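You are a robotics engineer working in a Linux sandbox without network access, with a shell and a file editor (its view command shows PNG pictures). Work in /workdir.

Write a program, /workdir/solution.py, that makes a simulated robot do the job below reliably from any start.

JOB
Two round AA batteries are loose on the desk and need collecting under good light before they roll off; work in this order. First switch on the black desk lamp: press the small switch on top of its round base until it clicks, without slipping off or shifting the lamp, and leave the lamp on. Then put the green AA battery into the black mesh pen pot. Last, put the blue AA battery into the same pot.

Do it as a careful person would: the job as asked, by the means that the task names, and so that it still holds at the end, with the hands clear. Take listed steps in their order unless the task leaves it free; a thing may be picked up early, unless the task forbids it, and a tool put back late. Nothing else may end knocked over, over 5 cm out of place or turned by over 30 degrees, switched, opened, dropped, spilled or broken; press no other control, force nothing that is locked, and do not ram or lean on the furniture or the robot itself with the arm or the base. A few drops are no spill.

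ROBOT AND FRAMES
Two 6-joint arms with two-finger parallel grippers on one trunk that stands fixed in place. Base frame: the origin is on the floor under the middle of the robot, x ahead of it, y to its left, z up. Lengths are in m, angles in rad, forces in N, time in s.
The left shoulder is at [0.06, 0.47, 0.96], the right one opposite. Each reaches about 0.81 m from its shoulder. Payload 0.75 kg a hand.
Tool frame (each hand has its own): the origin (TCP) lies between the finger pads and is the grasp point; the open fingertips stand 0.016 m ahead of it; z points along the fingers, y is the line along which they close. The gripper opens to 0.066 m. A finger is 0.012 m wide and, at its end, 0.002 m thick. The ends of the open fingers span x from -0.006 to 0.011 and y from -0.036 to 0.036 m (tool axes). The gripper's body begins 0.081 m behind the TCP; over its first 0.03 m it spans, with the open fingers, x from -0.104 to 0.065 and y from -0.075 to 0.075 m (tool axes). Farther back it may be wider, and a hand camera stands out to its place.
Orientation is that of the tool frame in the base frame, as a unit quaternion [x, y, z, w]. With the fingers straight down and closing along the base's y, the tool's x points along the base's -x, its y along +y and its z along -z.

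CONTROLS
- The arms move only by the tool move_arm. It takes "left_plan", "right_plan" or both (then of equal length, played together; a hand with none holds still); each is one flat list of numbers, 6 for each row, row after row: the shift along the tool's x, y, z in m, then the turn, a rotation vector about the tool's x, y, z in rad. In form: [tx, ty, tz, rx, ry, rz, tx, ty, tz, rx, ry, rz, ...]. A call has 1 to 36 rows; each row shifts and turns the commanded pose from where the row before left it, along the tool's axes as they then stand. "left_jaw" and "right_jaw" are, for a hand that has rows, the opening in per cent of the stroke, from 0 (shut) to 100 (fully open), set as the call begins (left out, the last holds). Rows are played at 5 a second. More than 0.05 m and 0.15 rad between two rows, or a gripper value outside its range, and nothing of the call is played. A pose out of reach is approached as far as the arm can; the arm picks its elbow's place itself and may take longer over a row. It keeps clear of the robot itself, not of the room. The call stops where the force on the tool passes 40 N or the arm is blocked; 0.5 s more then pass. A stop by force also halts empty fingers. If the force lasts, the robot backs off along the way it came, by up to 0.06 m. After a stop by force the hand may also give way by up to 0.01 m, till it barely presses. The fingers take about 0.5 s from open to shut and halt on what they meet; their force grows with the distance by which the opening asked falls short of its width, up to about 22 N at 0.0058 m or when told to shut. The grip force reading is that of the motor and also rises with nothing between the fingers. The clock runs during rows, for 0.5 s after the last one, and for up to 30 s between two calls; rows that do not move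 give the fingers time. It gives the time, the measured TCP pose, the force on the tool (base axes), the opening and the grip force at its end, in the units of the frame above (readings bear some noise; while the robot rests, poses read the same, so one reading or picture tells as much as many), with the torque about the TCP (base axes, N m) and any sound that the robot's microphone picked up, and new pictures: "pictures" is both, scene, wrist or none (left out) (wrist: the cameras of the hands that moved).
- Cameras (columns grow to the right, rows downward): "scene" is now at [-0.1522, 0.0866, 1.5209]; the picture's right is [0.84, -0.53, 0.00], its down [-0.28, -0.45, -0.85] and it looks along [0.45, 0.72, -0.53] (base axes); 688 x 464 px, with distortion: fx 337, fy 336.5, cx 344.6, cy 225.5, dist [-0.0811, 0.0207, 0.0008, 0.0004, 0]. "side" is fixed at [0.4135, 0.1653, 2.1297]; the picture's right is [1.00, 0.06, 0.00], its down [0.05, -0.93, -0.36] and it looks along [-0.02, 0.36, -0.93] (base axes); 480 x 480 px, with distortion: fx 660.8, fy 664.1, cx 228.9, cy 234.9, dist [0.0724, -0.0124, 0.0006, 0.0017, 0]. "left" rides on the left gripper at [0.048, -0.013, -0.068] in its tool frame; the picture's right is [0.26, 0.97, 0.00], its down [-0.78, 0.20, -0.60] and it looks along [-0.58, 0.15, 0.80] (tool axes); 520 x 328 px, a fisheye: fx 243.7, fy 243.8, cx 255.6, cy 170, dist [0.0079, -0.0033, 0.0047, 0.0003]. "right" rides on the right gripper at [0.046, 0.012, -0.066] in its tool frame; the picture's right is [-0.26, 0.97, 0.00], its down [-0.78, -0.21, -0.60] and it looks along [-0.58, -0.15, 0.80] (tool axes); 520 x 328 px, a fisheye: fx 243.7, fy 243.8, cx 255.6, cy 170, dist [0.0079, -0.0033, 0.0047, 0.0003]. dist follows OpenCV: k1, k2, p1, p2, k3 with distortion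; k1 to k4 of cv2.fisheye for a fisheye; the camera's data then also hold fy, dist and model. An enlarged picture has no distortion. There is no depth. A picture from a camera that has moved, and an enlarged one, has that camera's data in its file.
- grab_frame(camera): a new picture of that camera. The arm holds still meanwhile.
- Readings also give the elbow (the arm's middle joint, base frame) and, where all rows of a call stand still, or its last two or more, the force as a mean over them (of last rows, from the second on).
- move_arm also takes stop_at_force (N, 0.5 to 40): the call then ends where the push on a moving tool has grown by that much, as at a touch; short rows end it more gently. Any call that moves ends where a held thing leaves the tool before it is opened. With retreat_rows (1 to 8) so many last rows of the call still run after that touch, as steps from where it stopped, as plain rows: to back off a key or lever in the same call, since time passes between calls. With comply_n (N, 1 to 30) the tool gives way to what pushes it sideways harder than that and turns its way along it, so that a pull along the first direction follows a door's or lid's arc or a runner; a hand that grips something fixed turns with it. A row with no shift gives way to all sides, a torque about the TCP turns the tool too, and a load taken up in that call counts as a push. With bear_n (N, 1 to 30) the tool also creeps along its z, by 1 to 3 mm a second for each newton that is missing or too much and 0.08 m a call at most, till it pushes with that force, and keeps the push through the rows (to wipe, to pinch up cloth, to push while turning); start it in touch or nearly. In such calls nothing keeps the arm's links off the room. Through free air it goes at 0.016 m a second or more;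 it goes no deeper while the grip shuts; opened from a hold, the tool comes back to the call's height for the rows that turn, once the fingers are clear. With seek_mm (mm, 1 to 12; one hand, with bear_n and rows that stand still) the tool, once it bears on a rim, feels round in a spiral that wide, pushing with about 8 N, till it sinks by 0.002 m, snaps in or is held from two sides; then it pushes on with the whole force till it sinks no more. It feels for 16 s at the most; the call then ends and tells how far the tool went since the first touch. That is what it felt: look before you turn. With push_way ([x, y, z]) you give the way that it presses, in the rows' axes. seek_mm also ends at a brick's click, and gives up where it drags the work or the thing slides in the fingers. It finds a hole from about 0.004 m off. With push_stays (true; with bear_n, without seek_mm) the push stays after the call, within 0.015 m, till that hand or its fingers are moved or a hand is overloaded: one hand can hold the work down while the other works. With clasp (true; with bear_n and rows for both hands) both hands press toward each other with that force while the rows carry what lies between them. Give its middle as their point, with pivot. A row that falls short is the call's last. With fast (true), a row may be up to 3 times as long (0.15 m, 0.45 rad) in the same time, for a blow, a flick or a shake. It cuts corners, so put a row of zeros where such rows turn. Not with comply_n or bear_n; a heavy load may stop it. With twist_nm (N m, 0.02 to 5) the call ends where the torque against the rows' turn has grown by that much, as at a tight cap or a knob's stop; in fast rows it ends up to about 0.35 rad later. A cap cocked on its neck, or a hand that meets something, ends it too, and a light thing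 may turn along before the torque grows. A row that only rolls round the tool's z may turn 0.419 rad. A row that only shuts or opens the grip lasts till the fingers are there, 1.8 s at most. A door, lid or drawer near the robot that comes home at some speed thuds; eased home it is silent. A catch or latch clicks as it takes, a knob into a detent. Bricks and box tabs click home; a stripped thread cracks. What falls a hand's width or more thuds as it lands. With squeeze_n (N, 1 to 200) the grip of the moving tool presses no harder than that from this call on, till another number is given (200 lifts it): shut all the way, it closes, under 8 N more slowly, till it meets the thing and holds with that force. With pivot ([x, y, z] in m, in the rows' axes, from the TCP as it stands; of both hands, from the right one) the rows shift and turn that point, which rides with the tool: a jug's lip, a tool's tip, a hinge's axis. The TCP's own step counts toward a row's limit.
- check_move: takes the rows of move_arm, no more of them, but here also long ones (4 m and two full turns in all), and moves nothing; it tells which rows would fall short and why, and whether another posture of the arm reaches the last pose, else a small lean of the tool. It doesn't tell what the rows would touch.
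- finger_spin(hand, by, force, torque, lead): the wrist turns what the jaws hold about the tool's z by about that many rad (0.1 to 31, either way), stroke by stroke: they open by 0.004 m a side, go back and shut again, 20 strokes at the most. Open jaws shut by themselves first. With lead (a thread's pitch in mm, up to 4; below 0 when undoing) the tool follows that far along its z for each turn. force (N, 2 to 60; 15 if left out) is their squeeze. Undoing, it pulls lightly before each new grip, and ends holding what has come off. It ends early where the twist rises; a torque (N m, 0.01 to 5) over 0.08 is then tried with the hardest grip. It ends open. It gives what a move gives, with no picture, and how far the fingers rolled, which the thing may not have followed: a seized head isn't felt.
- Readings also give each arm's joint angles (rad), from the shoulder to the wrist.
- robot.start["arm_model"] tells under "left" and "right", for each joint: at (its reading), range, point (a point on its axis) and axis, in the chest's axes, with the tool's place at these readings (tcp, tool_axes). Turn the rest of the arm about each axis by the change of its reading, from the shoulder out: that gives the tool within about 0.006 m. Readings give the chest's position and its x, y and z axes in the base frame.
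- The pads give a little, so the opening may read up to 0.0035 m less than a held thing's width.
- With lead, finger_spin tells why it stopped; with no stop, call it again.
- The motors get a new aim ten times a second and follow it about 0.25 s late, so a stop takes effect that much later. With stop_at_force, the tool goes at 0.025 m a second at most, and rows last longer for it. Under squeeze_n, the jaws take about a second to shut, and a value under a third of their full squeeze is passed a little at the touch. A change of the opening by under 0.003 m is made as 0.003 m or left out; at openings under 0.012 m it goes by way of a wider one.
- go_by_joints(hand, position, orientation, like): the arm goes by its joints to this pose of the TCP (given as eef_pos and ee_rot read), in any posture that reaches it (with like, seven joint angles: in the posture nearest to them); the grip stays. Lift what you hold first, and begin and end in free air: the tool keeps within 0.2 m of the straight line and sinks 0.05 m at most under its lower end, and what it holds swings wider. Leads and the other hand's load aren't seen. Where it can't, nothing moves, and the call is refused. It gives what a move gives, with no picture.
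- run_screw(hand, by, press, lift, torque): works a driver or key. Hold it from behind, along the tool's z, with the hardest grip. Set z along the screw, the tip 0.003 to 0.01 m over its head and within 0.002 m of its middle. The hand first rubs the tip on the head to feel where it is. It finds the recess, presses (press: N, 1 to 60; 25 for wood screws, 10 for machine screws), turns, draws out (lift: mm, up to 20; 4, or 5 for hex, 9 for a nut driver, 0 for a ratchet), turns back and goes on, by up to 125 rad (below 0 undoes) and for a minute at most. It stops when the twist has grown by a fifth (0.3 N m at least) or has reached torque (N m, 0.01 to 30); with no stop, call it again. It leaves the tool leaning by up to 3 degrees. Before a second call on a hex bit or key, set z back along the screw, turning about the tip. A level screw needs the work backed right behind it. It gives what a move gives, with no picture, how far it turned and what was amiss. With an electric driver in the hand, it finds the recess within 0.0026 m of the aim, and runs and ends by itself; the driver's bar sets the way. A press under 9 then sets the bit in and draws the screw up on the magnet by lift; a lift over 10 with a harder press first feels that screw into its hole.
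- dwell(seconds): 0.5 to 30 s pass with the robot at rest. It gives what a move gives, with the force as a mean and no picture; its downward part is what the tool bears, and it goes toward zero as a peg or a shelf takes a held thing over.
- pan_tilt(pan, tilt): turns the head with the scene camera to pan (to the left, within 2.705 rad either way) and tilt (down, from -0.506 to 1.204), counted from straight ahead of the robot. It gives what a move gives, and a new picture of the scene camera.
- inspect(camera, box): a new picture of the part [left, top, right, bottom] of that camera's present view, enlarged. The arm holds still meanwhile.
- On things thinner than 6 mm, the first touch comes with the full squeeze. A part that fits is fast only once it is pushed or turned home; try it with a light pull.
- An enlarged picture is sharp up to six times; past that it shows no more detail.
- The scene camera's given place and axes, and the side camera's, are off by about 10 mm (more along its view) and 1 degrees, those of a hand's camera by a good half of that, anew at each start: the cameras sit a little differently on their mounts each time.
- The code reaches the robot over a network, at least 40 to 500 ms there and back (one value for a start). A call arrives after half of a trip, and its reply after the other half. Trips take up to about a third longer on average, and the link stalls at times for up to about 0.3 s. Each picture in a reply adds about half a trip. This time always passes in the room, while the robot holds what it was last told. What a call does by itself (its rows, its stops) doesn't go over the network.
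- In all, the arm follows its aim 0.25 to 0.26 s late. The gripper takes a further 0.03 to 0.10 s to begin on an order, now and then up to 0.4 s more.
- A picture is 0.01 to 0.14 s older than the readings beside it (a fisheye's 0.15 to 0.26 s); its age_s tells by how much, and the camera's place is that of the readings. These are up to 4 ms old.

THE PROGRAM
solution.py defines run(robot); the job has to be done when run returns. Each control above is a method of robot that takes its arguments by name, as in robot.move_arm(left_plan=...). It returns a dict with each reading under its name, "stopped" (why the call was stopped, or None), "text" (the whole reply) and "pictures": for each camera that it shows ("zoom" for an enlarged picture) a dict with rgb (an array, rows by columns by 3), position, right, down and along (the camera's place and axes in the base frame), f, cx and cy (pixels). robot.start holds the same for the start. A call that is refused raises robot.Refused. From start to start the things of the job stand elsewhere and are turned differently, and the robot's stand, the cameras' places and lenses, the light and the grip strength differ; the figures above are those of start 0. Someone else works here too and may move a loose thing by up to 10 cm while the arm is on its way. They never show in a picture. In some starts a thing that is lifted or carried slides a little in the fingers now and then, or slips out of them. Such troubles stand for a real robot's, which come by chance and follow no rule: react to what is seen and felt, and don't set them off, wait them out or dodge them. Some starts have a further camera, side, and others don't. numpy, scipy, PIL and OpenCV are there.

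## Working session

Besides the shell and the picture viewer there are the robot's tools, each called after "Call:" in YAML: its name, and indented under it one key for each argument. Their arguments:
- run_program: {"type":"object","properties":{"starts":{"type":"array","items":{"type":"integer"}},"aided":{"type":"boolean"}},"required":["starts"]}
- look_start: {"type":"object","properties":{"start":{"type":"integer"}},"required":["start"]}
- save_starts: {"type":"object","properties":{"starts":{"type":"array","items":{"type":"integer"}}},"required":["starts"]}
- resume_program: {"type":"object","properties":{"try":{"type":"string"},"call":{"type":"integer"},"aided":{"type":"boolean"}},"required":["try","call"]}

Start 0 reads:
clock: 0.0
left_eef_pos: [0.344, 0.3776, 1.1094]
left_ee_rot: [0.0, 1.0, 0.002, -0.004]
left_force: [0.2, 0.2, 0.8]
left_ft_torque: [-0.03, 0.03, -0.03]
left_grip_width: 0.066
left_grasp_force: 0.1
left_joint angles: [0.316, -0.183, 0.0, 1.609, -0.002, 1.724, 0.314]
left_elbow: [0.0639, 0.469, 1.266]
right_eef_pos: [0.3959, -0.4693, 1.0367]
right_ee_rot: [0.001, 1.0, 0.001, -0.004]
right_force: [-0.5, -0.4, -0.6]
right_ft_torque: [0.02, 0.03, -0.02]
right_grip_width: 0.066
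right_grasp_force: 0.1
right_joint angles: [0.0, -0.068, 0.0, 1.73, 0.002, 1.489, 0.002]
right_elbow: [0.0991, -0.4698, 1.2629]
chest position: [-0.0001, -0.0002, 0.9601]
chest axes: [[1.0, 0.0, 0.0], [0.0, 1.0, 0.0], [0.0, 0.0, 1.0]]
head pan, tilt: [1.007, 0.555]
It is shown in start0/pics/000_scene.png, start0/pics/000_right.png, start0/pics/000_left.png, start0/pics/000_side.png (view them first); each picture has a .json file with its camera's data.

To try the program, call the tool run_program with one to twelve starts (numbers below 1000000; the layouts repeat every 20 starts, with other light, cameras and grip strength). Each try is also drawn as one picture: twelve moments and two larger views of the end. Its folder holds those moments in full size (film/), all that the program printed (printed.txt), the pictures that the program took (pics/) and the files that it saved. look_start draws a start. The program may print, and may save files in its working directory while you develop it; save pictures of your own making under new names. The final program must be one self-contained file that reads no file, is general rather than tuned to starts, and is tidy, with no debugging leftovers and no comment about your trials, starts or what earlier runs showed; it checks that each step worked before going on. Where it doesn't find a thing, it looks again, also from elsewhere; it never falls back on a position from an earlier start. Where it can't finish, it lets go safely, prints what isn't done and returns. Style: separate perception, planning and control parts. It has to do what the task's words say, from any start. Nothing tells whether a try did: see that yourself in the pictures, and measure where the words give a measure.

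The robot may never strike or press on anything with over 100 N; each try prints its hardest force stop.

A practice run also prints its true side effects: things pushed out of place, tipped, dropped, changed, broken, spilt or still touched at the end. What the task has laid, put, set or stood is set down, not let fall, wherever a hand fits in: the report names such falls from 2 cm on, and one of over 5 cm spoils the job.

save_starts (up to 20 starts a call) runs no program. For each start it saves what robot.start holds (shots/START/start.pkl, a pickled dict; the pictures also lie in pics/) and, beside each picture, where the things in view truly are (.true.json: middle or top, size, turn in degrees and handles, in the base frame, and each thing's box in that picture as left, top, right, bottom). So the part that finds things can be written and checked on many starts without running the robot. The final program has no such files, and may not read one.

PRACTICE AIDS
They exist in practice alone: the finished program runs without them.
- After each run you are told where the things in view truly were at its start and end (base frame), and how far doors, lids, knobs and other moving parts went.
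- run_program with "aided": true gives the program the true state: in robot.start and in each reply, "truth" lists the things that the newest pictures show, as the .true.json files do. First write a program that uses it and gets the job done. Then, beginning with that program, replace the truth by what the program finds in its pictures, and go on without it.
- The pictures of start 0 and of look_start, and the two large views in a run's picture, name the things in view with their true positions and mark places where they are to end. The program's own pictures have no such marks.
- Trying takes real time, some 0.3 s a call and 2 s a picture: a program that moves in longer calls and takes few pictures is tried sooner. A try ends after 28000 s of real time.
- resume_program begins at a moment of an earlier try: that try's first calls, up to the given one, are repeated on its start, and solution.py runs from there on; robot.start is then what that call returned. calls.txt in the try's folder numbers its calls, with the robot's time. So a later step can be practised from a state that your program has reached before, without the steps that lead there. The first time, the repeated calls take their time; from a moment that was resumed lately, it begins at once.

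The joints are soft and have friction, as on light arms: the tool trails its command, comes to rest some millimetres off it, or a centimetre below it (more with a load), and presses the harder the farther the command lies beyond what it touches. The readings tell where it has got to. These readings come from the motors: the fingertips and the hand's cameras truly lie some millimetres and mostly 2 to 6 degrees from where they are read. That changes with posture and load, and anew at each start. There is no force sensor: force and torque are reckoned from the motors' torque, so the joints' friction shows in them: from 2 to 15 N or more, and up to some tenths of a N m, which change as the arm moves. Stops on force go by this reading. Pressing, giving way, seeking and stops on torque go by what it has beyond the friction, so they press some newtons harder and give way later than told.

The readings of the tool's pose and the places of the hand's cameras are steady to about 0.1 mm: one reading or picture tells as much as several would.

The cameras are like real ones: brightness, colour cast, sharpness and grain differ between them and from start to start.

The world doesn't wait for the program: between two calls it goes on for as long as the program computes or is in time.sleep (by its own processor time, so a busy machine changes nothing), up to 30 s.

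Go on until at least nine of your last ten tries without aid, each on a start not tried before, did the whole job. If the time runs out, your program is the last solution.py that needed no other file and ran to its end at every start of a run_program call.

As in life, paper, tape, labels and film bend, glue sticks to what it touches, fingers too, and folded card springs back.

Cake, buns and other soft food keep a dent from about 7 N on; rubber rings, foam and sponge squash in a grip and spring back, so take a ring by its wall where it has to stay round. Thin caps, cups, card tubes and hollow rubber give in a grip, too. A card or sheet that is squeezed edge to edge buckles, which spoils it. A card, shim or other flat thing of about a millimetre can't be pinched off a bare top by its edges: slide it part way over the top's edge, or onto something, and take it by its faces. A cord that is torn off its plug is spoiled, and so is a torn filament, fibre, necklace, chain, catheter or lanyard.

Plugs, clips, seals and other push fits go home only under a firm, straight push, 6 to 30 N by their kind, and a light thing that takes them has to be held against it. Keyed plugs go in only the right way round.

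```bash
cd /workdir; ls -laR . | head -50; nproc; free -g; python3 -c "import cv2, scipy, numpy; print(cv2.__version__, scipy.__version__, numpy.__version__)"; pip list 2>/dev/null
```

```text
.:
total 16
drwxr-xr-x  4 agent agent 4096 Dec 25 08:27 .
drwxr-xr-x 22 root  root  4096 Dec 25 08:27 ..
drwxr-xr-x  2 agent agent 4096 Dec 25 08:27 pics
drwxr-xr-x  3 agent agent 4096 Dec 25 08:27 start0

./pics:
total 8
drwxr-xr-x 2 agent agent 4096 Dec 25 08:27 .
drwxr-xr-x 4 agent agent 4096 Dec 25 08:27 ..

./start0:
total 12
drwxr-xr-x 3 agent agent 4096 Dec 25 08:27 .
drwxr-xr-x 4 agent agent 4096 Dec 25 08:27 ..
drwxr-xr-x 2 agent agent 4096 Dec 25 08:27 pics

./start0/pics:
total 1328
drwxr-xr-x 2 agent agent   4096 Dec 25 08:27 .
drwxr-xr-x 3 agent agent   4096 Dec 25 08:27 ..
-rw-r--r-- 1 agent agent    270 Jan  1  1970 000_left.json
-rw-r--r-- 1 agent agent 213080 Jan  1  1970 000_left.png
-rw-r--r-- 1 agent agent    276 Jan  1  1970 000_right.json
-rw-r--r-- 1 agent agent 213234 Jan  1  1970 000_right.png
-rw-r--r-- 1 agent agent    276 Jan  1  1970 000_scene.json
-rw-r--r-- 1 agent agent 536354 Jan  1  1970 000_scene.png
-rw-r--r-- 1 agent agent    273 Jan  1  1970 000_side.json
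-rw-r--r-- 1 agent agent 362280 Jan  1  1970 000_side.png
2
               total        used        free      shared  buff/cache   available
Mem:               3           0           3           0           0           3
Swap:              0           0           0
4.12.0 1.16.1 2.3.5
```

View /workdir/start0/pics/000_scene.png

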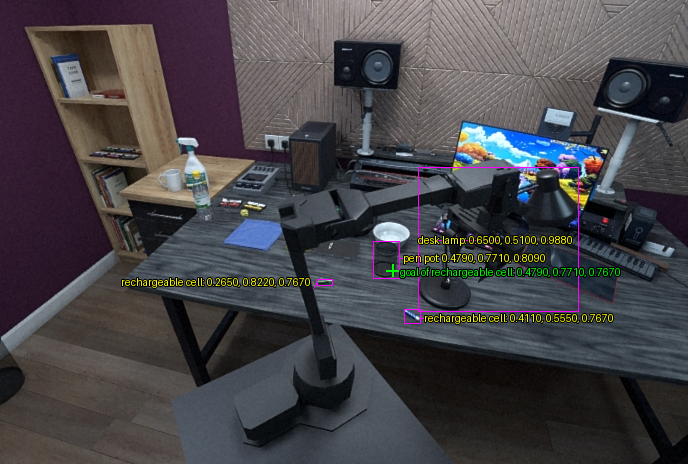

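View /workdir/start0/pics/000_side.png

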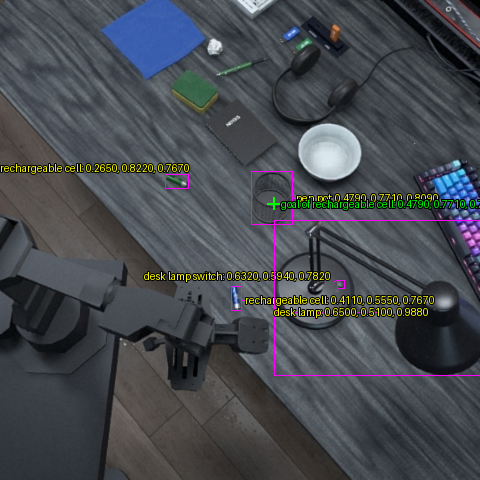

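View /workdir/start0/pics/000_left.png

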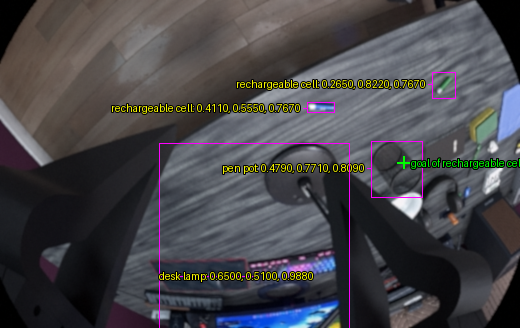

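View /workdir/start0/pics/000_right.png

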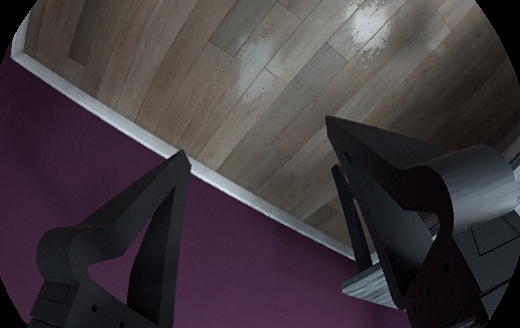

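Call:
save_starts:
  starts: [0,1,2,3,4,5,6,7,8,9,10,11,12,13,14,15,16,17,18,19]

```text
shots/0: start.pkl, pics/000_scene.true.json, pics/000_right.true.json, pics/000_left.true.json, pics/000_side.true.json
shots/1: start.pkl, pics/000_scene.true.json, pics/000_right.true.json, pics/000_left.true.json, pics/000_side.true.json
shots/2: start.pkl, pics/000_scene.true.json, pics/000_right.true.json, pics/000_left.true.json, pics/000_side.true.json
shots/3: start.pkl, pics/000_scene.true.json, pics/000_right.true.json, pics/000_left.true.json, pics/000_side.true.json
shots/4: start.pkl, pics/000_scene.true.json, pics/000_right.true.json, pics/000_left.true.json, pics/000_side.true.json
shots/5: start.pkl, pics/000_scene.true.json, pics/000_right.true.json, pics/000_left.true.json, pics/000_side.true.json
shots/6: start.pkl, pics/000_scene.true.json, pics/000_right.true.json, pics/000_left.true.json, pics/000_side.true.json
shots/7: start.pkl, pics/000_scene.true.json, pics/000_right.true.json, pics/000_left.true.json, pics/000_side.true.json
shots/8: start.pkl, pics/000_scene.true.json, pics/000_right.true.json, pics/000_left.true.json, pics/000_side.true.json
shots/9: start.pkl, pics/000_scene.true.json, pics/000_right.true.json, pics/000_left.true.json, pics/000_side.true.json
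shots/10: start.pkl, pics/000_scene.true.json, pics/000_right.true.json, pics/000_left.true.json, pics/000_side.true.json
shots/11: start.pkl, pics/000_scene.true.json, pics/000_right.true.json, pics/000_left.true.json, pics/000_side.true.json
shots/12: start.pkl, pics/000_scene.true.json, pics/000_right.true.json, pics/000_left.true.json, pics/000_side.true.json
shots/13: start.pkl, pics/000_scene.true.json, pics/000_right.true.json, pics/000_left.true.json, pics/000_side.true.json
shots/14: start.pkl, pics/000_scene.true.json, pics/000_right.true.json, pics/000_left.true.json, pics/000_side.true.json
shots/15: start.pkl, pics/000_scene.true.json, pics/000_right.true.json, pics/000_left.true.json, pics/000_side.true.json
shots/16: start.pkl, pics/000_scene.true.json, pics/000_right.true.json, pics/000_left.true.json, pics/000_side.true.json
shots/17: start.pkl, pics/000_scene.true.json, pics/000_right.true.json, pics/000_left.true.json, pics/000_side.true.json
shots/18: start.pkl, pics/000_scene.true.json, pics/000_right.true.json, pics/000_left.true.json, pics/000_side.true.json
shots/19: start.pkl, pics/000_scene.true.json, pics/000_right.true.json, pics/000_left.true.json, pics/000_side.true.json
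```

```bash
cd /workdir; cat start0/pics/*.json; echo; ls shots shots/0 shots/0/pics; cat shots/0/pics/*scene*.true.json
```

```text
{"position": [0.297, 0.3639, 1.1774], "right": [-0.2551, 0.9669, 0.0071], "down": [0.7811, 0.2017, 0.591], "along": [0.57, 0.1563, -0.8067], "f": 243.7, "cx": 255.6, "cy": 170.0, "fy": 243.8, "dist": [0.0079, -0.0033, 0.0047, 0.0003], "model": "fisheye", "age_s": 0.208}{"position": [0.3501, -0.4574, 1.1036], "right": [0.2582, 0.9661, 0.0006], "down": [0.7803, -0.2089, 0.5894], "along": [0.5695, -0.1517, -0.8078], "f": 243.7, "cx": 255.6, "cy": 170.0, "fy": 243.8, "dist": [0.0079, -0.0033, 0.0047, 0.0003], "model": "fisheye", "age_s": 0.213}{"position": [-0.1522, 0.0866, 1.5209], "right": [0.845, -0.5347, 0.0], "down": [-0.2818, -0.4454, -0.8498], "along": [0.4544, 0.7181, -0.5271], "f": 337.0, "cx": 344.6, "cy": 225.5, "fy": 336.5, "dist": [-0.0811, 0.0207, 0.0008, 0.0004, 0], "model": "radial", "age_s": 0.134}{"position": [0.4135, 0.1653, 2.1297], "right": [0.9984, 0.0568, 0.0], "down": [0.053, -0.9315, -0.3599], "along": [-0.0205, 0.3593, -0.933], "f": 660.8, "cx": 228.9, "cy": 234.9, "fy": 664.1, "dist": [0.0724, -0.0124, 0.0006, 0.0017, 0], "model": "radial", "age_s": 0.105}
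shots:
0
1
10
11
12
13
14
15
16
17
18
19
2
3
4
5
6
7
8
9

shots/0:
pics
start.pkl

shots/0/pics:
000_left.json
000_left.png
000_left.true.json
000_right.json
000_right.png
000_right.true.json
000_scene.json
000_scene.png
000_scene.true.json
000_side.json
000_side.png
000_side.true.json
{"time_s": 0.0, "things": [{"name": "desk lamp switch", "centre": [0.632, 0.594, 0.782], "handles": [[0.632, 0.594, 0.785]], "moves": "slides", "axis": [0.0, 0.0, -1.0], "now": -0.0, "shut_open": [0.0, 0.002]}, {"name": "rechargeable cell", "centre": [0.265, 0.822, 0.767], "size": [0.05, 0.014, 0.015], "yaw": 158.0, "tilt": 0, "foot_top_z": [0.76, 0.774], "box": [317, 279, 332, 285]}, {"name": "pen pot", "centre": [0.479, 0.771, 0.809], "size": [0.08, 0.08, 0.098], "yaw": 79.0, "tilt": 0, "foot_top_z": [0.76, 0.858], "box": [373, 241, 399, 278]}, {"name": "rechargeable cell", "centre": [0.411, 0.555, 0.767], "size": [0.05, 0.014, 0.015], "yaw": 103.0, "tilt": 0, "foot_top_z": [0.76, 0.774], "box": [404, 309, 420, 323]}, {"name": "desk lamp", "centre": [0.65, 0.51, 0.988], "size": [0.17, 0.374, 0.456], "yaw": 45.0, "tilt": 0, "foot_top_z": [0.76, 1.216], "box": [418, 167, 578, 311]}]}
```

```bash
cd /workdir; cat > dump.py <<'E'
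import pickle, json, numpy as np
for s in range(20):
    d=pickle.load(open(f'shots/{s}/start.pkl','rb'))
    if s==0:
        for k,v in d.items():
            if k=='pictures':
                for c,p in v.items(): print(c,{a:(b if a!='rgb' else b.shape) for a,b in p.items()})
            else: print(k,repr(v))
    T={}
    for c in ['scene','left','right','side']:
        try: t=json.load(open(f'shots/{s}/pics/000_{c}.true.json'))
        except Exception as e: continue
        for th in t['things']:
            T.setdefault((th['name'],tuple(th['centre'])),[th,[]])[1].append(c)
    print('==',s,list(d['pictures']), d['left_eef_pos'],d['right_eef_pos'],d['head pan, tilt'] if 'head pan, tilt' in d else None, d['pictures']['scene']['position'])
    for k,(th,cs) in sorted(T.items()):
        print('   ',th['name'],th['centre'],th.get('size'),th.get('yaw'),th.get('foot_top_z'),cs)
E
python3 dump.py
```

```text
stopped None
text 'clock: 0.0\nleft_eef_pos: [0.344, 0.3776, 1.1094]\nleft_ee_rot: [0.0, 1.0, 0.002, -0.004]\nleft_force: [0.2, 0.2, 0.8]\nleft_ft_torque: [-0.03, 0.03, -0.03]\nleft_grip_width: 0.066\nleft_grasp_force: 0.1\nleft_joint angles: [0.316, -0.183, 0.0, 1.609, -0.002, 1.724, 0.314]\nleft_elbow: [0.0639, 0.469, 1.266]\nright_eef_pos: [0.3959, -0.4693, 1.0367]\nright_ee_rot: [0.001, 1.0, 0.001, -0.004]\nright_force: [-0.5, -0.4, -0.6]\nright_ft_torque: [0.02, 0.03, -0.02]\nright_grip_width: 0.066\nright_grasp_force: 0.1\nright_joint angles: [0.0, -0.068, 0.0, 1.73, 0.002, 1.489, 0.002]\nright_elbow: [0.0991, -0.4698, 1.2629]\nchest position: [-0.0001, -0.0002, 0.9601]\nchest axes: [[1.0, 0.0, 0.0], [0.0, 1.0, 0.0], [0.0, 0.0, 1.0]]\nhead pan, tilt: [1.007, 0.555]'
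clock 0.0
left_eef_pos [0.344, 0.3776, 1.1094]
left_ee_rot [0.0, 1.0, 0.002, -0.004]
left_force [0.2, 0.2, 0.8]
left_ft_torque [-0.03, 0.03, -0.03]
left_grip_width 0.066
left_grasp_force 0.1
left_joint angles [0.316, -0.183, 0.0, 1.609, -0.002, 1.724, 0.314]
left_elbow [0.0639, 0.469, 1.266]
right_eef_pos [0.3959, -0.4693, 1.0367]
right_ee_rot [0.001, 1.0, 0.001, -0.004]
right_force [-0.5, -0.4, -0.6]
right_ft_torque [0.02, 0.03, -0.02]
right_grip_width 0.066
right_grasp_force 0.1
right_joint angles [0.0, -0.068, 0.0, 1.73, 0.002, 1.489, 0.002]
right_elbow [0.0991, -0.4698, 1.2629]
chest position [-0.0001, -0.0002, 0.9601]
chest axes [[1.0, 0.0, 0.0], [0.0, 1.0, 0.0], [0.0, 0.0, 1.0]]
head pan, tilt [1.007, 0.555]
scene {'position': array([-0.1522,  0.0866,  1.5209]), 'right': array([ 0.845 , -0.5347,  0.    ]), 'down': array([-0.2818, -0.4454, -0.8498]), 'along': array([ 0.4544,  0.7181, -0.5271]), 'f': 337.0, 'cx': 344.6, 'cy': 225.5, 'fy': 336.5, 'dist': array([-0.0811,  0.0207,  0.0008,  0.0004,  0.    ]), 'model': 'radial', 'age_s': 0.134, 'rgb': (464, 688, 3)}
right {'position': array([ 0.3501, -0.4574,  1.1036]), 'right': array([2.582e-01, 9.661e-01, 6.000e-04]), 'down': array([ 0.7803, -0.2089,  0.5894]), 'along': array([ 0.5695, -0.1517, -0.8078]), 'f': 243.7, 'cx': 255.6, 'cy': 170.0, 'fy': 243.8, 'dist': array([ 0.0079, -0.0033,  0.0047,  0.0003]), 'model': 'fisheye', 'age_s': 0.213, 'rgb': (328, 520, 3)}
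left {'position': array([0.297 , 0.3639, 1.1774]), 'right': array([-0.2551,  0.9669,  0.0071]), 'down': array([0.7811, 0.2017, 0.591 ]), 'along': array([ 0.57  ,  0.1563, -0.8067]), 'f': 243.7, 'cx': 255.6, 'cy': 170.0, 'fy': 243.8, 'dist': array([ 0.0079, -0.0033,  0.0047,  0.0003]), 'model': 'fisheye', 'age_s': 0.208, 'rgb': (328, 520, 3)}
side {'position': array([0.4135, 0.1653, 2.1297]), 'right': array([0.9984, 0.0568, 0.    ]), 'down': array([ 0.053 , -0.9315, -0.3599]), 'along': array([-0.0205,  0.3593, -0.933 ]), 'f': 660.8, 'cx': 228.9, 'cy': 234.9, 'fy': 664.1, 'dist': array([ 0.0724, -0.0124,  0.0006,  0.0017,  0.    ]), 'model': 'radial', 'age_s': 0.105, 'rgb': (480, 480, 3)}
arm_model {'left': {'at': [0.31556, -0.18309, 0.0, 1.60954, -0.00122, 1.72491, 0.31381], 'range': [[-3.05433, 3.05433], [-1.81514, 1.22173], [0.0, 0.0], [0.03491, 3.10669], [-3.05433, 3.05433], [-1.8326, 2.19911], [-3.05433, 3.05433]], 'point': [[0.06, 0.47, -0.048], [0.06, 0.47, 0.0], [0.06, 0.47, 0.0], [0.0637, 0.4688, 0.3058], [0.2519, 0.4074, 0.3346], [0.346, 0.3767, 0.349], [0.345, 0.3771, 0.2443]], 'axis': [[0.0, 0.0, -1.0], [0.3103, 0.9506, 0.0], [0.0, 0.0, 0.0], [0.3103, 0.9506, 0.0], [-0.9407, 0.3071, -0.1439], [0.3101, 0.9507, 0.0013], [0.0089, -0.0043, 1.0]], 'slides': [False, False, False, False, False, False, False], 'tcp': [0.3443, 0.3775, 0.1493], 'tool_axes': [[-1.0, 0.0007, 0.0081], [0.0007, 1.0, 0.0043], [-0.0081, 0.0043, -1.0]]}, 'right': {'at': [0.00052, -0.06807, 0.0, 1.7291, 0.00209, 1.48946, 0.00157], 'range': [[-3.05433, 3.05433], [-1.81514, 1.22173], [0.0, 0.0], [0.03491, 3.10669], [-3.05433, 3.05433], [-1.8326, 2.19911], [-3.05433, 3.05433]], 'point': [[0.06, -0.47, -0.0481], [0.06, -0.47, 0.0], [0.06, -0.47, 0.0], [0.099, -0.47, 0.3034], [0.2982, -0.4699, 0.2853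], [0.3978, -0.4698, 0.2763], [0.3968, -0.4696, 0.1716]], 'axis': [[0.0, 0.0, 1.0], [-0.0005, 1.0, 0.0], [0.0, 0.0, 0.0], [-0.0005, 1.0, 0.0], [0.9959, 0.0005, -0.0902], [-0.0003, 1.0, 0.002], [-0.0089, 0.002, -1.0]], 'slides': [False, False, False, False, False, False, False], 'tcp': [0.3961, -0.4694, 0.0766], 'tool_axes': [[-1.0, 0.0021, 0.0082], [0.0021, 1.0, 0.002], [-0.0081, 0.002, -1.0]]}}
== 0 ['scene', 'right', 'left', 'side'] [0.344, 0.3776, 1.1094] [0.3959, -0.4693, 1.0367] [1.007, 0.555] [-0.1522  0.0866  1.5209]
    desk lamp [0.65, 0.51, 0.988] [0.17, 0.374, 0.456] 45.0 [0.76, 1.216] ['scene', 'left', 'right', 'side']
    desk lamp switch [0.632, 0.594, 0.782] None None None ['scene', 'left', 'right', 'side']
    pen pot [0.479, 0.771, 0.809] [0.08, 0.08, 0.098] 79.0 [0.76, 0.858] ['scene', 'left', 'right', 'side']
    rechargeable cell [0.265, 0.822, 0.767] [0.05, 0.014, 0.015] 158.0 [0.76, 0.774] ['scene', 'left', 'right', 'side']
    rechargeable cell [0.411, 0.555, 0.767] [0.05, 0.014, 0.015] 103.0 [0.76, 0.774] ['scene', 'left', 'right', 'side']
== 1 ['scene', 'right', 'left', 'side'] [0.2768, 0.0877, 1.1064] [0.3647, -0.2041, 1.0447] [-0.072, 0.96] [-0.1264 -0.0057  1.4833]
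    desk lamp [0.47, -0.249, 0.988] [0.17, 0.374, 0.456] 0.0 [0.76, 1.216] ['scene', 'left', 'right', 'side']
    desk lamp switch [0.517, -0.177, 0.782] None None None ['scene', 'left', 'right', 'side']
    pen pot [0.493, 0.063, 0.809] [0.08, 0.08, 0.098] -119.0 [0.76, 0.858] ['scene', 'left', 'right', 'side']
    rechargeable cell [0.32, 0.079, 0.767] [0.05, 0.014, 0.015] 99.0 [0.76, 0.774] ['scene', 'left', 'right', 'side']
    rechargeable cell [0.386, 0.014, 0.767] [0.05, 0.014, 0.015] -48.0 [0.76, 0.774] ['scene', 'left', 'right', 'side']
== 2 ['scene', 'right', 'left', 'side'] [0.3078, 0.1758, 1.0984] [0.3335, -0.1177, 1.0433] [0.293, 1.0] [-0.1325  0.0225  1.4801]
    desk lamp [0.47, -0.249, 0.988] [0.17, 0.374, 0.456] 0.0 [0.76, 1.216] ['scene', 'left', 'right', 'side']
    desk lamp switch [0.517, -0.177, 0.782] None None None ['scene', 'left', 'right', 'side']
    pen pot [0.507, 0.075, 0.809] [0.08, 0.08, 0.098] -5.0 [0.76, 0.858] ['scene', 'left', 'right', 'side']
    rechargeable cell [0.284, -0.05, 0.767] [0.05, 0.014, 0.015] -129.0 [0.76, 0.774] ['scene', 'left', 'right', 'side']
    rechargeable cell [0.351, 0.192, 0.767] [0.05, 0.014, 0.015] -62.0 [0.76, 0.774] ['scene', 'left', 'right', 'side']
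== 3 ['scene', 'right', 'left', 'side'] [0.3152, 0.1619, 1.0775] [0.324, -0.1431, 1.0443] [0.059, 0.838] [-0.1182  0.0053  1.4936]
    desk lamp [0.47, -0.249, 0.988] [0.17, 0.374, 0.456] 0.0 [0.76, 1.216] ['scene', 'left', 'right', 'side']
    desk lamp switch [0.517, -0.177, 0.782] None None None ['scene', 'left', 'right', 'side']
    notebook [0.61, 0.24, 0.766] [0.105, 0.148, 0.013] -2.0 [0.76, 0.773] ['scene', 'left', 'right', 'side']
    pen pot [0.556, 0.074, 0.809] [0.08, 0.08, 0.098] -175.0 [0.76, 0.858] ['scene', 'left', 'right', 'side']
    rechargeable cell [0.427, 0.082, 0.767] [0.05, 0.014, 0.015] 90.0 [0.76, 0.774] ['scene', 'left', 'right', 'side']
    rechargeable cell [0.484, 0.079, 0.767] [0.05, 0.014, 0.015] -67.0 [0.76, 0.774] ['scene', 'left', 'right', 'side']
== 4 ['scene', 'right', 'left', 'side'] [0.2603, 0.1285, 1.0851] [0.3381, -0.1047, 1.0431] [-0.094, 1.0] [-0.1295 -0.0073  1.4801]
    desk lamp [0.47, -0.249, 0.988] [0.17, 0.374, 0.456] 0.0 [0.76, 1.216] ['scene', 'left', 'right', 'side']
    desk lamp switch [0.517, -0.177, 0.782] None None None ['scene', 'left', 'right', 'side']
    pen pot [0.536, 0.013, 0.809] [0.08, 0.08, 0.098] -83.0 [0.76, 0.858] ['scene', 'left', 'right', 'side']
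    rechargeable cell [0.393, 0.21, 0.767] [0.05, 0.014, 0.015] 37.0 [0.76, 0.774] ['scene', 'left', 'right', 'side']
    rechargeable cell [0.394, -0.013, 0.767] [0.05, 0.014, 0.015] 137.0 [0.76, 0.774] ['scene', 'left', 'right', 'side']
== 5 ['scene', 'right', 'left', 'side'] [0.2656, 0.1161, 1.0699] [0.3276, -0.1344, 1.0437] [0.206, 0.777] [-0.1164  0.0189  1.4993]
    desk lamp [0.47, -0.249, 0.988] [0.17, 0.374, 0.456] 0.0 [0.76, 1.216] ['scene', 'left', 'right', 'side']
    desk lamp switch [0.517, -0.177, 0.782] None None None ['scene', 'left', 'right', 'side']
    pen pot [0.55, 0.062, 0.809] [0.08, 0.08, 0.098] 83.0 [0.76, 0.858] ['scene', 'left', 'right', 'side']
    rechargeable cell [0.296, -0.001, 0.767] [0.05, 0.014, 0.015] -134.0 [0.76, 0.774] ['scene', 'left', 'right', 'side']
    rechargeable cell [0.495, 0.184, 0.767] [0.05, 0.014, 0.015] -1.0 [0.76, 0.774] ['scene', 'left', 'right', 'side']
== 6 ['scene', 'right', 'left', 'side'] [0.2626, 0.1246, 1.1045] [0.3269, -0.1352, 1.0444] [-0.204, 1.044] [-0.1341 -0.0151  1.4768]
    desk lamp [0.425, -0.203, 0.988] [0.17, 0.374, 0.456] 2.0 [0.76, 1.216] ['scene', 'left', 'right', 'side']
    desk lamp switch [0.469, -0.129, 0.782] None None None ['scene', 'left', 'right', 'side']
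    pen pot [0.527, 0.088, 0.809] [0.08, 0.08, 0.098] -156.0 [0.76, 0.858] ['scene', 'left', 'right', 'side']
    rechargeable cell [0.27, -0.075, 0.767] [0.05, 0.014, 0.015] 54.0 [0.76, 0.774] ['scene', 'left', 'right', 'side']
    rechargeable cell [0.298, 0.061, 0.767] [0.05, 0.014, 0.015] 146.0 [0.76, 0.774] ['scene', 'left', 'right', 'side']
== 7 ['scene', 'right', 'left', 'side'] [0.3023, 0.1853, 1.1102] [0.3404, -0.0963, 1.0426] [0.255, 0.84] [-0.121   0.0224  1.4935]
    desk lamp [0.42, -0.249, 0.988] [0.17, 0.374, 0.456] 0.0 [0.76, 1.216] ['scene', 'left', 'right', 'side']
    desk lamp switch [0.467, -0.177, 0.782] None None None ['scene', 'left', 'right', 'side']
    notebook [0.56, 0.24, 0.766] [0.105, 0.148, 0.013] -2.0 [0.76, 0.773] ['scene', 'left', 'right', 'side']
    pen pot [0.493, 0.059, 0.809] [0.08, 0.08, 0.098] -6.0 [0.76, 0.858] ['scene', 'left', 'right', 'side']
    rechargeable cell [0.357, 0.078, 0.767] [0.05, 0.014, 0.015] 176.0 [0.76, 0.774] ['scene', 'left', 'right', 'side']
    rechargeable cell [0.404, 0.139, 0.767] [0.05, 0.014, 0.015] -90.0 [0.76, 0.774] ['scene', 'left', 'right', 'side']
    water bowl [0.66, 0.053, 0.786] [0.14, 0.136, 0.051] -90.0 [0.76, 0.811] ['scene', 'left', 'right', 'side']
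== 8 ['scene', 'right', 'left', 'side'] [0.3152, 0.1622, 1.1045] [0.3145, -0.1621, 1.0445] [-0.148, 1.059] [-0.1346 -0.0107  1.4755]
    desk lamp [0.42, -0.249, 0.988] [0.17, 0.374, 0.456] 0.0 [0.76, 1.216] ['scene', 'left', 'right', 'side']
    desk lamp switch [0.467, -0.177, 0.782] None None None ['scene', 'left', 'right', 'side']
    notebook [0.56, 0.24, 0.766] [0.105, 0.148, 0.013] -2.0 [0.76, 0.773] ['scene', 'left', 'right', 'side']
    pen pot [0.522, 0.072, 0.809] [0.08, 0.08, 0.098] -48.0 [0.76, 0.858] ['scene', 'left', 'right', 'side']
    rechargeable cell [0.284, -0.008, 0.767] [0.05, 0.014, 0.015] -25.0 [0.76, 0.774] ['scene', 'left', 'right', 'side']
    rechargeable cell [0.412, 0.087, 0.767] [0.05, 0.014, 0.015] -35.0 [0.76, 0.774] ['scene', 'left', 'right', 'side']
== 9 ['scene', 'right', 'left', 'side'] [0.3256, 0.1391, 1.0442] [0.3181, -0.1562, 1.0442] [0.122, 0.902] [-0.1228  0.0104  1.4881]
    desk lamp [0.42, -0.299, 0.988] [0.17, 0.374, 0.456] 0.0 [0.76, 1.216] ['scene', 'left', 'right', 'side']
    desk lamp switch [0.467, -0.227, 0.782] None None None ['scene', 'left', 'right', 'side']
    notebook [0.56, 0.19, 0.766] [0.105, 0.148, 0.013] -2.0 [0.76, 0.773] ['scene', 'left', 'right', 'side']
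    pen pot [0.488, 0.041, 0.809] [0.08, 0.08, 0.098] -140.0 [0.76, 0.858] ['scene', 'left', 'right', 'side']
    rechargeable cell [0.258, -0.002, 0.767] [0.05, 0.014, 0.015] 153.0 [0.76, 0.774] ['scene', 'left', 'right', 'side']
    rechargeable cell [0.326, 0.043, 0.767] [0.05, 0.014, 0.015] -148.0 [0.76, 0.774] ['scene', 'left', 'right', 'side']
    sponge [0.55, 0.34, 0.776] None None None ['scene', 'left', 'right', 'side']
== 10 ['scene', 'right', 'left', 'side'] [0.3594, 0.2139, 1.044] [0.3426, -0.0883, 1.0424] [-0.044, 0.768] [-0.1141 -0.0041  1.4999]
    desk lamp [0.42, -0.199, 0.988] [0.17, 0.374, 0.456] 0.0 [0.76, 1.216] ['scene', 'left', 'right', 'side']
    desk lamp switch [0.467, -0.127, 0.782] None None None ['scene', 'left', 'right', 'side']
    notebook [0.56, 0.29, 0.766] [0.105, 0.148, 0.013] -2.0 [0.76, 0.773] ['scene', 'left', 'right', 'side']
    pen pot [0.46, 0.082, 0.809] [0.08, 0.08, 0.098] 85.0 [0.76, 0.858] ['scene', 'left', 'right', 'side']
    rechargeable cell [0.328, 0.123, 0.767] [0.05, 0.014, 0.015] -140.0 [0.76, 0.774] ['scene', 'left', 'right', 'side']
    rechargeable cell [0.367, 0.037, 0.767] [0.05, 0.014, 0.015] -15.0 [0.76, 0.774] ['scene', 'left', 'right', 'side']
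    sponge [0.55, 0.44, 0.776] None None None ['scene', 'left', 'right', 'side']
    water bowl [0.66, 0.103, 0.786] [0.14, 0.136, 0.051] -90.0 [0.76, 0.811] ['scene', 'left', 'right', 'side']
== 11 ['scene', 'right', 'left', 'side'] [0.3182, 0.156, 1.0449] [0.3394, -0.0989, 1.0434] [0.077, 0.841] [-0.1186  0.0068  1.4933]
    desk lamp [0.42, -0.199, 0.988] [0.17, 0.374, 0.456] 0.0 [0.76, 1.216] ['scene', 'left', 'right', 'side']
    desk lamp switch [0.467, -0.127, 0.782] None None None ['scene', 'left', 'right', 'side']
    notebook [0.56, 0.29, 0.766] [0.105, 0.148, 0.013] -2.0 [0.76, 0.773] ['scene', 'left', 'right', 'side']
    pen pot [0.52, 0.084, 0.809] [0.08, 0.08, 0.098] 69.0 [0.76, 0.858] ['scene', 'left', 'right', 'side']
    rechargeable cell [0.321, 0.083, 0.767] [0.05, 0.014, 0.015] -85.0 [0.76, 0.774] ['scene', 'left', 'right', 'side']
    rechargeable cell [0.4, 0.035, 0.767] [0.05, 0.014, 0.015] 80.0 [0.76, 0.774] ['scene', 'left', 'right', 'side']
    water bowl [0.66, 0.103, 0.786] [0.14, 0.136, 0.051] -90.0 [0.76, 0.811] ['scene', 'left', 'right', 'side']
== 12 ['scene', 'right', 'left', 'side'] [0.3337, 0.1189, 1.0436] [0.3134, -0.164, 1.0445] [0.243, 1.073] [-0.1369  0.0174  1.4746]
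    desk lamp [0.42, -0.249, 0.988] [0.17, 0.374, 0.456] 0.0 [0.76, 1.216] ['scene', 'left', 'right', 'side']
    desk lamp switch [0.467, -0.177, 0.782] None None None ['scene', 'left', 'right', 'side']
    notebook [0.56, 0.24, 0.766] [0.105, 0.148, 0.013] -2.0 [0.76, 0.773] ['scene', 'left', 'right', 'side']
    pen pot [0.514, 0.036, 0.809] [0.08, 0.08, 0.098] 157.0 [0.76, 0.858] ['scene', 'left', 'right', 'side']
    rechargeable cell [0.3, -0.161, 0.767] [0.05, 0.014, 0.015] 123.0 [0.76, 0.774] ['scene', 'left', 'right', 'side']
    rechargeable cell [0.422, 0.126, 0.767] [0.05, 0.014, 0.015] -47.0 [0.76, 0.774] ['scene', 'left', 'right', 'side']
    sponge [0.55, 0.39, 0.776] None None None ['scene', 'left', 'right', 'side']
    water bowl [0.66, 0.053, 0.786] [0.14, 0.136, 0.051] -90.0 [0.76, 0.811] ['scene', 'left', 'right', 'side']
== 13 ['scene', 'right', 'left', 'side'] [0.2709, 0.1042, 1.0793] [0.3056, -0.1779, 1.0753] [0.01, 0.995] [-1.2880e-01  9.0000e-04  1.4805e+00]
    desk lamp [0.42, -0.249, 0.988] [0.17, 0.374, 0.456] 0.0 [0.76, 1.216] ['scene', 'left', 'right', 'side']
    desk lamp switch [0.467, -0.177, 0.782] None None None ['scene', 'left', 'right', 'side']
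    notebook [0.56, 0.24, 0.766] [0.105, 0.148, 0.013] -2.0 [0.76, 0.773] ['scene', 'left', 'right', 'side']
    pen pot [0.519, 0.006, 0.809] [0.08, 0.08, 0.098] 172.0 [0.76, 0.858] ['scene', 'left', 'right', 'side']
    rechargeable cell [0.281, -0.073, 0.767] [0.05, 0.014, 0.015] -73.0 [0.76, 0.774] ['scene', 'left', 'right', 'side']
    rechargeable cell [0.294, 0.093, 0.767] [0.05, 0.014, 0.015] -21.0 [0.76, 0.774] ['scene', 'left', 'right', 'side']
== 14 ['scene', 'right', 'left', 'side'] [0.3239, 0.1442, 1.044] [0.3242, -0.1379, 1.0438] [0.26, 0.785] [-0.1181  0.0237  1.4984]
    desk lamp [0.42, -0.249, 0.988] [0.17, 0.374, 0.456] 0.0 [0.76, 1.216] ['scene', 'left', 'right', 'side']
    desk lamp switch [0.467, -0.177, 0.782] None None None ['scene', 'left', 'right', 'side']
    notebook [0.56, 0.24, 0.766] [0.105, 0.148, 0.013] -2.0 [0.76, 0.773] ['scene', 'left', 'right', 'side']
    pen pot [0.466, 0.017, 0.809] [0.08, 0.08, 0.098] 134.0 [0.76, 0.858] ['scene', 'left', 'right', 'side']
    rechargeable cell [0.282, 0.077, 0.767] [0.05, 0.014, 0.015] 44.0 [0.76, 0.774] ['scene', 'left', 'right', 'side']
    rechargeable cell [0.302, -0.007, 0.767] [0.05, 0.014, 0.015] -3.0 [0.76, 0.774] ['scene', 'left', 'right', 'side']
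    sponge [0.55, 0.39, 0.776] None None None ['scene', 'left', 'right', 'side']
    water bowl [0.66, 0.053, 0.786] [0.14, 0.136, 0.051] -90.0 [0.76, 0.811] ['scene', 'left', 'right', 'side']
== 15 ['scene', 'right', 'left', 'side'] [0.3263, 0.1379, 1.0434] [0.3333, -0.1192, 1.0435] [-0.188, 0.866] [-0.1214 -0.0164  1.4911]
    desk lamp [0.47, -0.249, 0.988] [0.17, 0.374, 0.456] 0.0 [0.76, 1.216] ['scene', 'left', 'right', 'side']
    desk lamp switch [0.517, -0.177, 0.782] None None None ['scene', 'left', 'right', 'side']
    notebook [0.61, 0.24, 0.766] [0.105, 0.148, 0.013] -2.0 [0.76, 0.773] ['scene', 'left', 'right', 'side']
    pen pot [0.555, 0.069, 0.809] [0.08, 0.08, 0.098] 144.0 [0.76, 0.858] ['scene', 'left', 'right', 'side']
    rechargeable cell [0.357, 0.067, 0.767] [0.05, 0.014, 0.015] -86.0 [0.76, 0.774] ['scene', 'left', 'right', 'side']
    rechargeable cell [0.362, 0.001, 0.767] [0.05, 0.014, 0.015] -69.0 [0.76, 0.774] ['scene', 'left', 'right', 'side']
== 16 ['scene', 'right', 'left', 'side'] [0.3534, 0.2238, 1.0452] [0.3337, -0.1168, 1.0439] [-0.075, 0.902] [-0.1225 -0.0064  1.488 ]
    desk lamp [0.42, -0.149, 0.988] [0.17, 0.374, 0.456] 0.0 [0.76, 1.216] ['scene', 'left', 'right', 'side']
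    desk lamp switch [0.467, -0.077, 0.782] None None None ['scene', 'left', 'right', 'side']
    notebook [0.56, 0.34, 0.766] [0.105, 0.148, 0.013] -2.0 [0.76, 0.773] ['scene', 'left', 'right', 'side']
    pen pot [0.454, 0.115, 0.809] [0.08, 0.08, 0.098] -90.0 [0.76, 0.858] ['scene', 'left', 'right', 'side']
    rechargeable cell [0.282, -0.062, 0.767] [0.05, 0.014, 0.015] -97.0 [0.76, 0.774] ['scene', 'left', 'right', 'side']
    rechargeable cell [0.313, 0.153, 0.767] [0.05, 0.014, 0.015] 68.0 [0.76, 0.774] ['scene', 'left', 'right', 'side']
    sponge [0.55, 0.49, 0.776] None None None ['scene', 'left', 'right', 'side']
    water bowl [0.66, 0.153, 0.786] [0.14, 0.136, 0.051] -90.0 [0.76, 0.811] ['scene', 'left', 'right', 'side']
== 17 ['scene', 'right', 'left', 'side'] [0.333, 0.1208, 1.0434] [0.3233, -0.1447, 1.0443] [-0.007, 0.848] [-1.1880e-01 -7.0000e-04  1.4927e+00]
    desk lamp [0.47, -0.249, 0.988] [0.17, 0.374, 0.456] 0.0 [0.76, 1.216] ['scene', 'left', 'right', 'side']
    desk lamp switch [0.517, -0.177, 0.782] None None None ['scene', 'left', 'right', 'side']
    notebook [0.61, 0.24, 0.766] [0.105, 0.148, 0.013] -2.0 [0.76, 0.773] ['scene', 'left', 'right', 'side']
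    pen pot [0.534, 0.054, 0.809] [0.08, 0.08, 0.098] -83.0 [0.76, 0.858] ['scene', 'left', 'right', 'side']
    rechargeable cell [0.352, 0.025, 0.767] [0.05, 0.014, 0.015] 145.0 [0.76, 0.774] ['scene', 'left', 'right', 'side']
    rechargeable cell [0.44, 0.01, 0.767] [0.05, 0.014, 0.015] -103.0 [0.76, 0.774] ['scene', 'left', 'right', 'side']
== 18 ['scene', 'right', 'left', 'side'] [0.3228, 0.147, 1.0443] [0.274, -0.0949, 1.0841] [0.066, 0.757] [-0.1137  0.0062  1.5009]
    desk lamp [0.47, -0.249, 0.988] [0.17, 0.374, 0.456] 0.0 [0.76, 1.216] ['scene', 'left', 'right', 'side']
    desk lamp switch [0.517, -0.177, 0.782] None None None ['scene', 'left', 'right', 'side']
    notebook [0.61, 0.24, 0.766] [0.105, 0.148, 0.013] -2.0 [0.76, 0.773] ['scene', 'left', 'right', 'side']
    pen pot [0.482, 0.057, 0.809] [0.08, 0.08, 0.098] 23.0 [0.76, 0.858] ['scene', 'left', 'right', 'side']
    rechargeable cell [0.358, 0.056, 0.767] [0.05, 0.014, 0.015] -120.0 [0.76, 0.774] ['scene', 'left', 'right', 'side']
    rechargeable cell [0.378, 0.153, 0.767] [0.05, 0.014, 0.015] 74.0 [0.76, 0.774] ['scene', 'left', 'right', 'side']
    sponge [0.6, 0.39, 0.776] None None None ['scene', 'left', 'right', 'side']
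== 19 ['scene', 'right', 'left', 'side'] [0.3422, 0.091, 1.0431] [0.3457, -0.2348, 1.045] [-0.134, 1.094] [-0.1372 -0.0094  1.4731]
    desk lamp [0.42, -0.249, 0.988] [0.17, 0.374, 0.456] 0.0 [0.76, 1.216] ['scene', 'left', 'right', 'side']
    desk lamp switch [0.467, -0.177, 0.782] None None None ['scene', 'left', 'right', 'side']
    notebook [0.56, 0.24, 0.766] [0.105, 0.148, 0.013] -2.0 [0.76, 0.773] ['scene', 'left', 'right', 'side']
    pen pot [0.432, 0.064, 0.809] [0.08, 0.08, 0.098] -130.0 [0.76, 0.858] ['scene', 'left', 'right', 'side']
    rechargeable cell [0.282, -0.095, 0.767] [0.05, 0.014, 0.015] -105.0 [0.76, 0.774] ['scene', 'left', 'right', 'side']
    rechargeable cell [0.337, 0.02, 0.767] [0.05, 0.014, 0.015] 66.0 [0.76, 0.774] ['scene', 'left', 'right', 'side']
    sponge [0.55, 0.39, 0.776] None None None ['scene', 'left', 'right', 'side']
    water bowl [0.66, 0.053, 0.786] [0.14, 0.136, 0.051] -90.0 [0.76, 0.811] ['scene', 'left', 'right', 'side']
```

```bash
cd /workdir; cat > mont.py <<'E'
import pickle, numpy as np, cv2, sys
def load(s): return pickle.load(open(f'shots/{s}/start.pkl','rb'))
for name,cam,ss,cols in [('m_scene_a','scene',range(1,7),2),('m_scene_b','scene',range(7,13),2),('m_side','side',range(1,13),4)]:
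    ims=[]
    for s in ss:
        im=load(s)['pictures'][cam]['rgb'].copy()
        cv2.putText(im,str(s),(5,25),0,0.8,(255,255,0),2)
        ims.append(im)
    rows=[np.hstack(ims[i:i+cols]) for i in range(0,len(ims),cols)]
    cv2.imwrite(f'/tmp/{name}.png',np.vstack(rows)[...,::-1])
E
python3 mont.py
```

```text
(no output)
```

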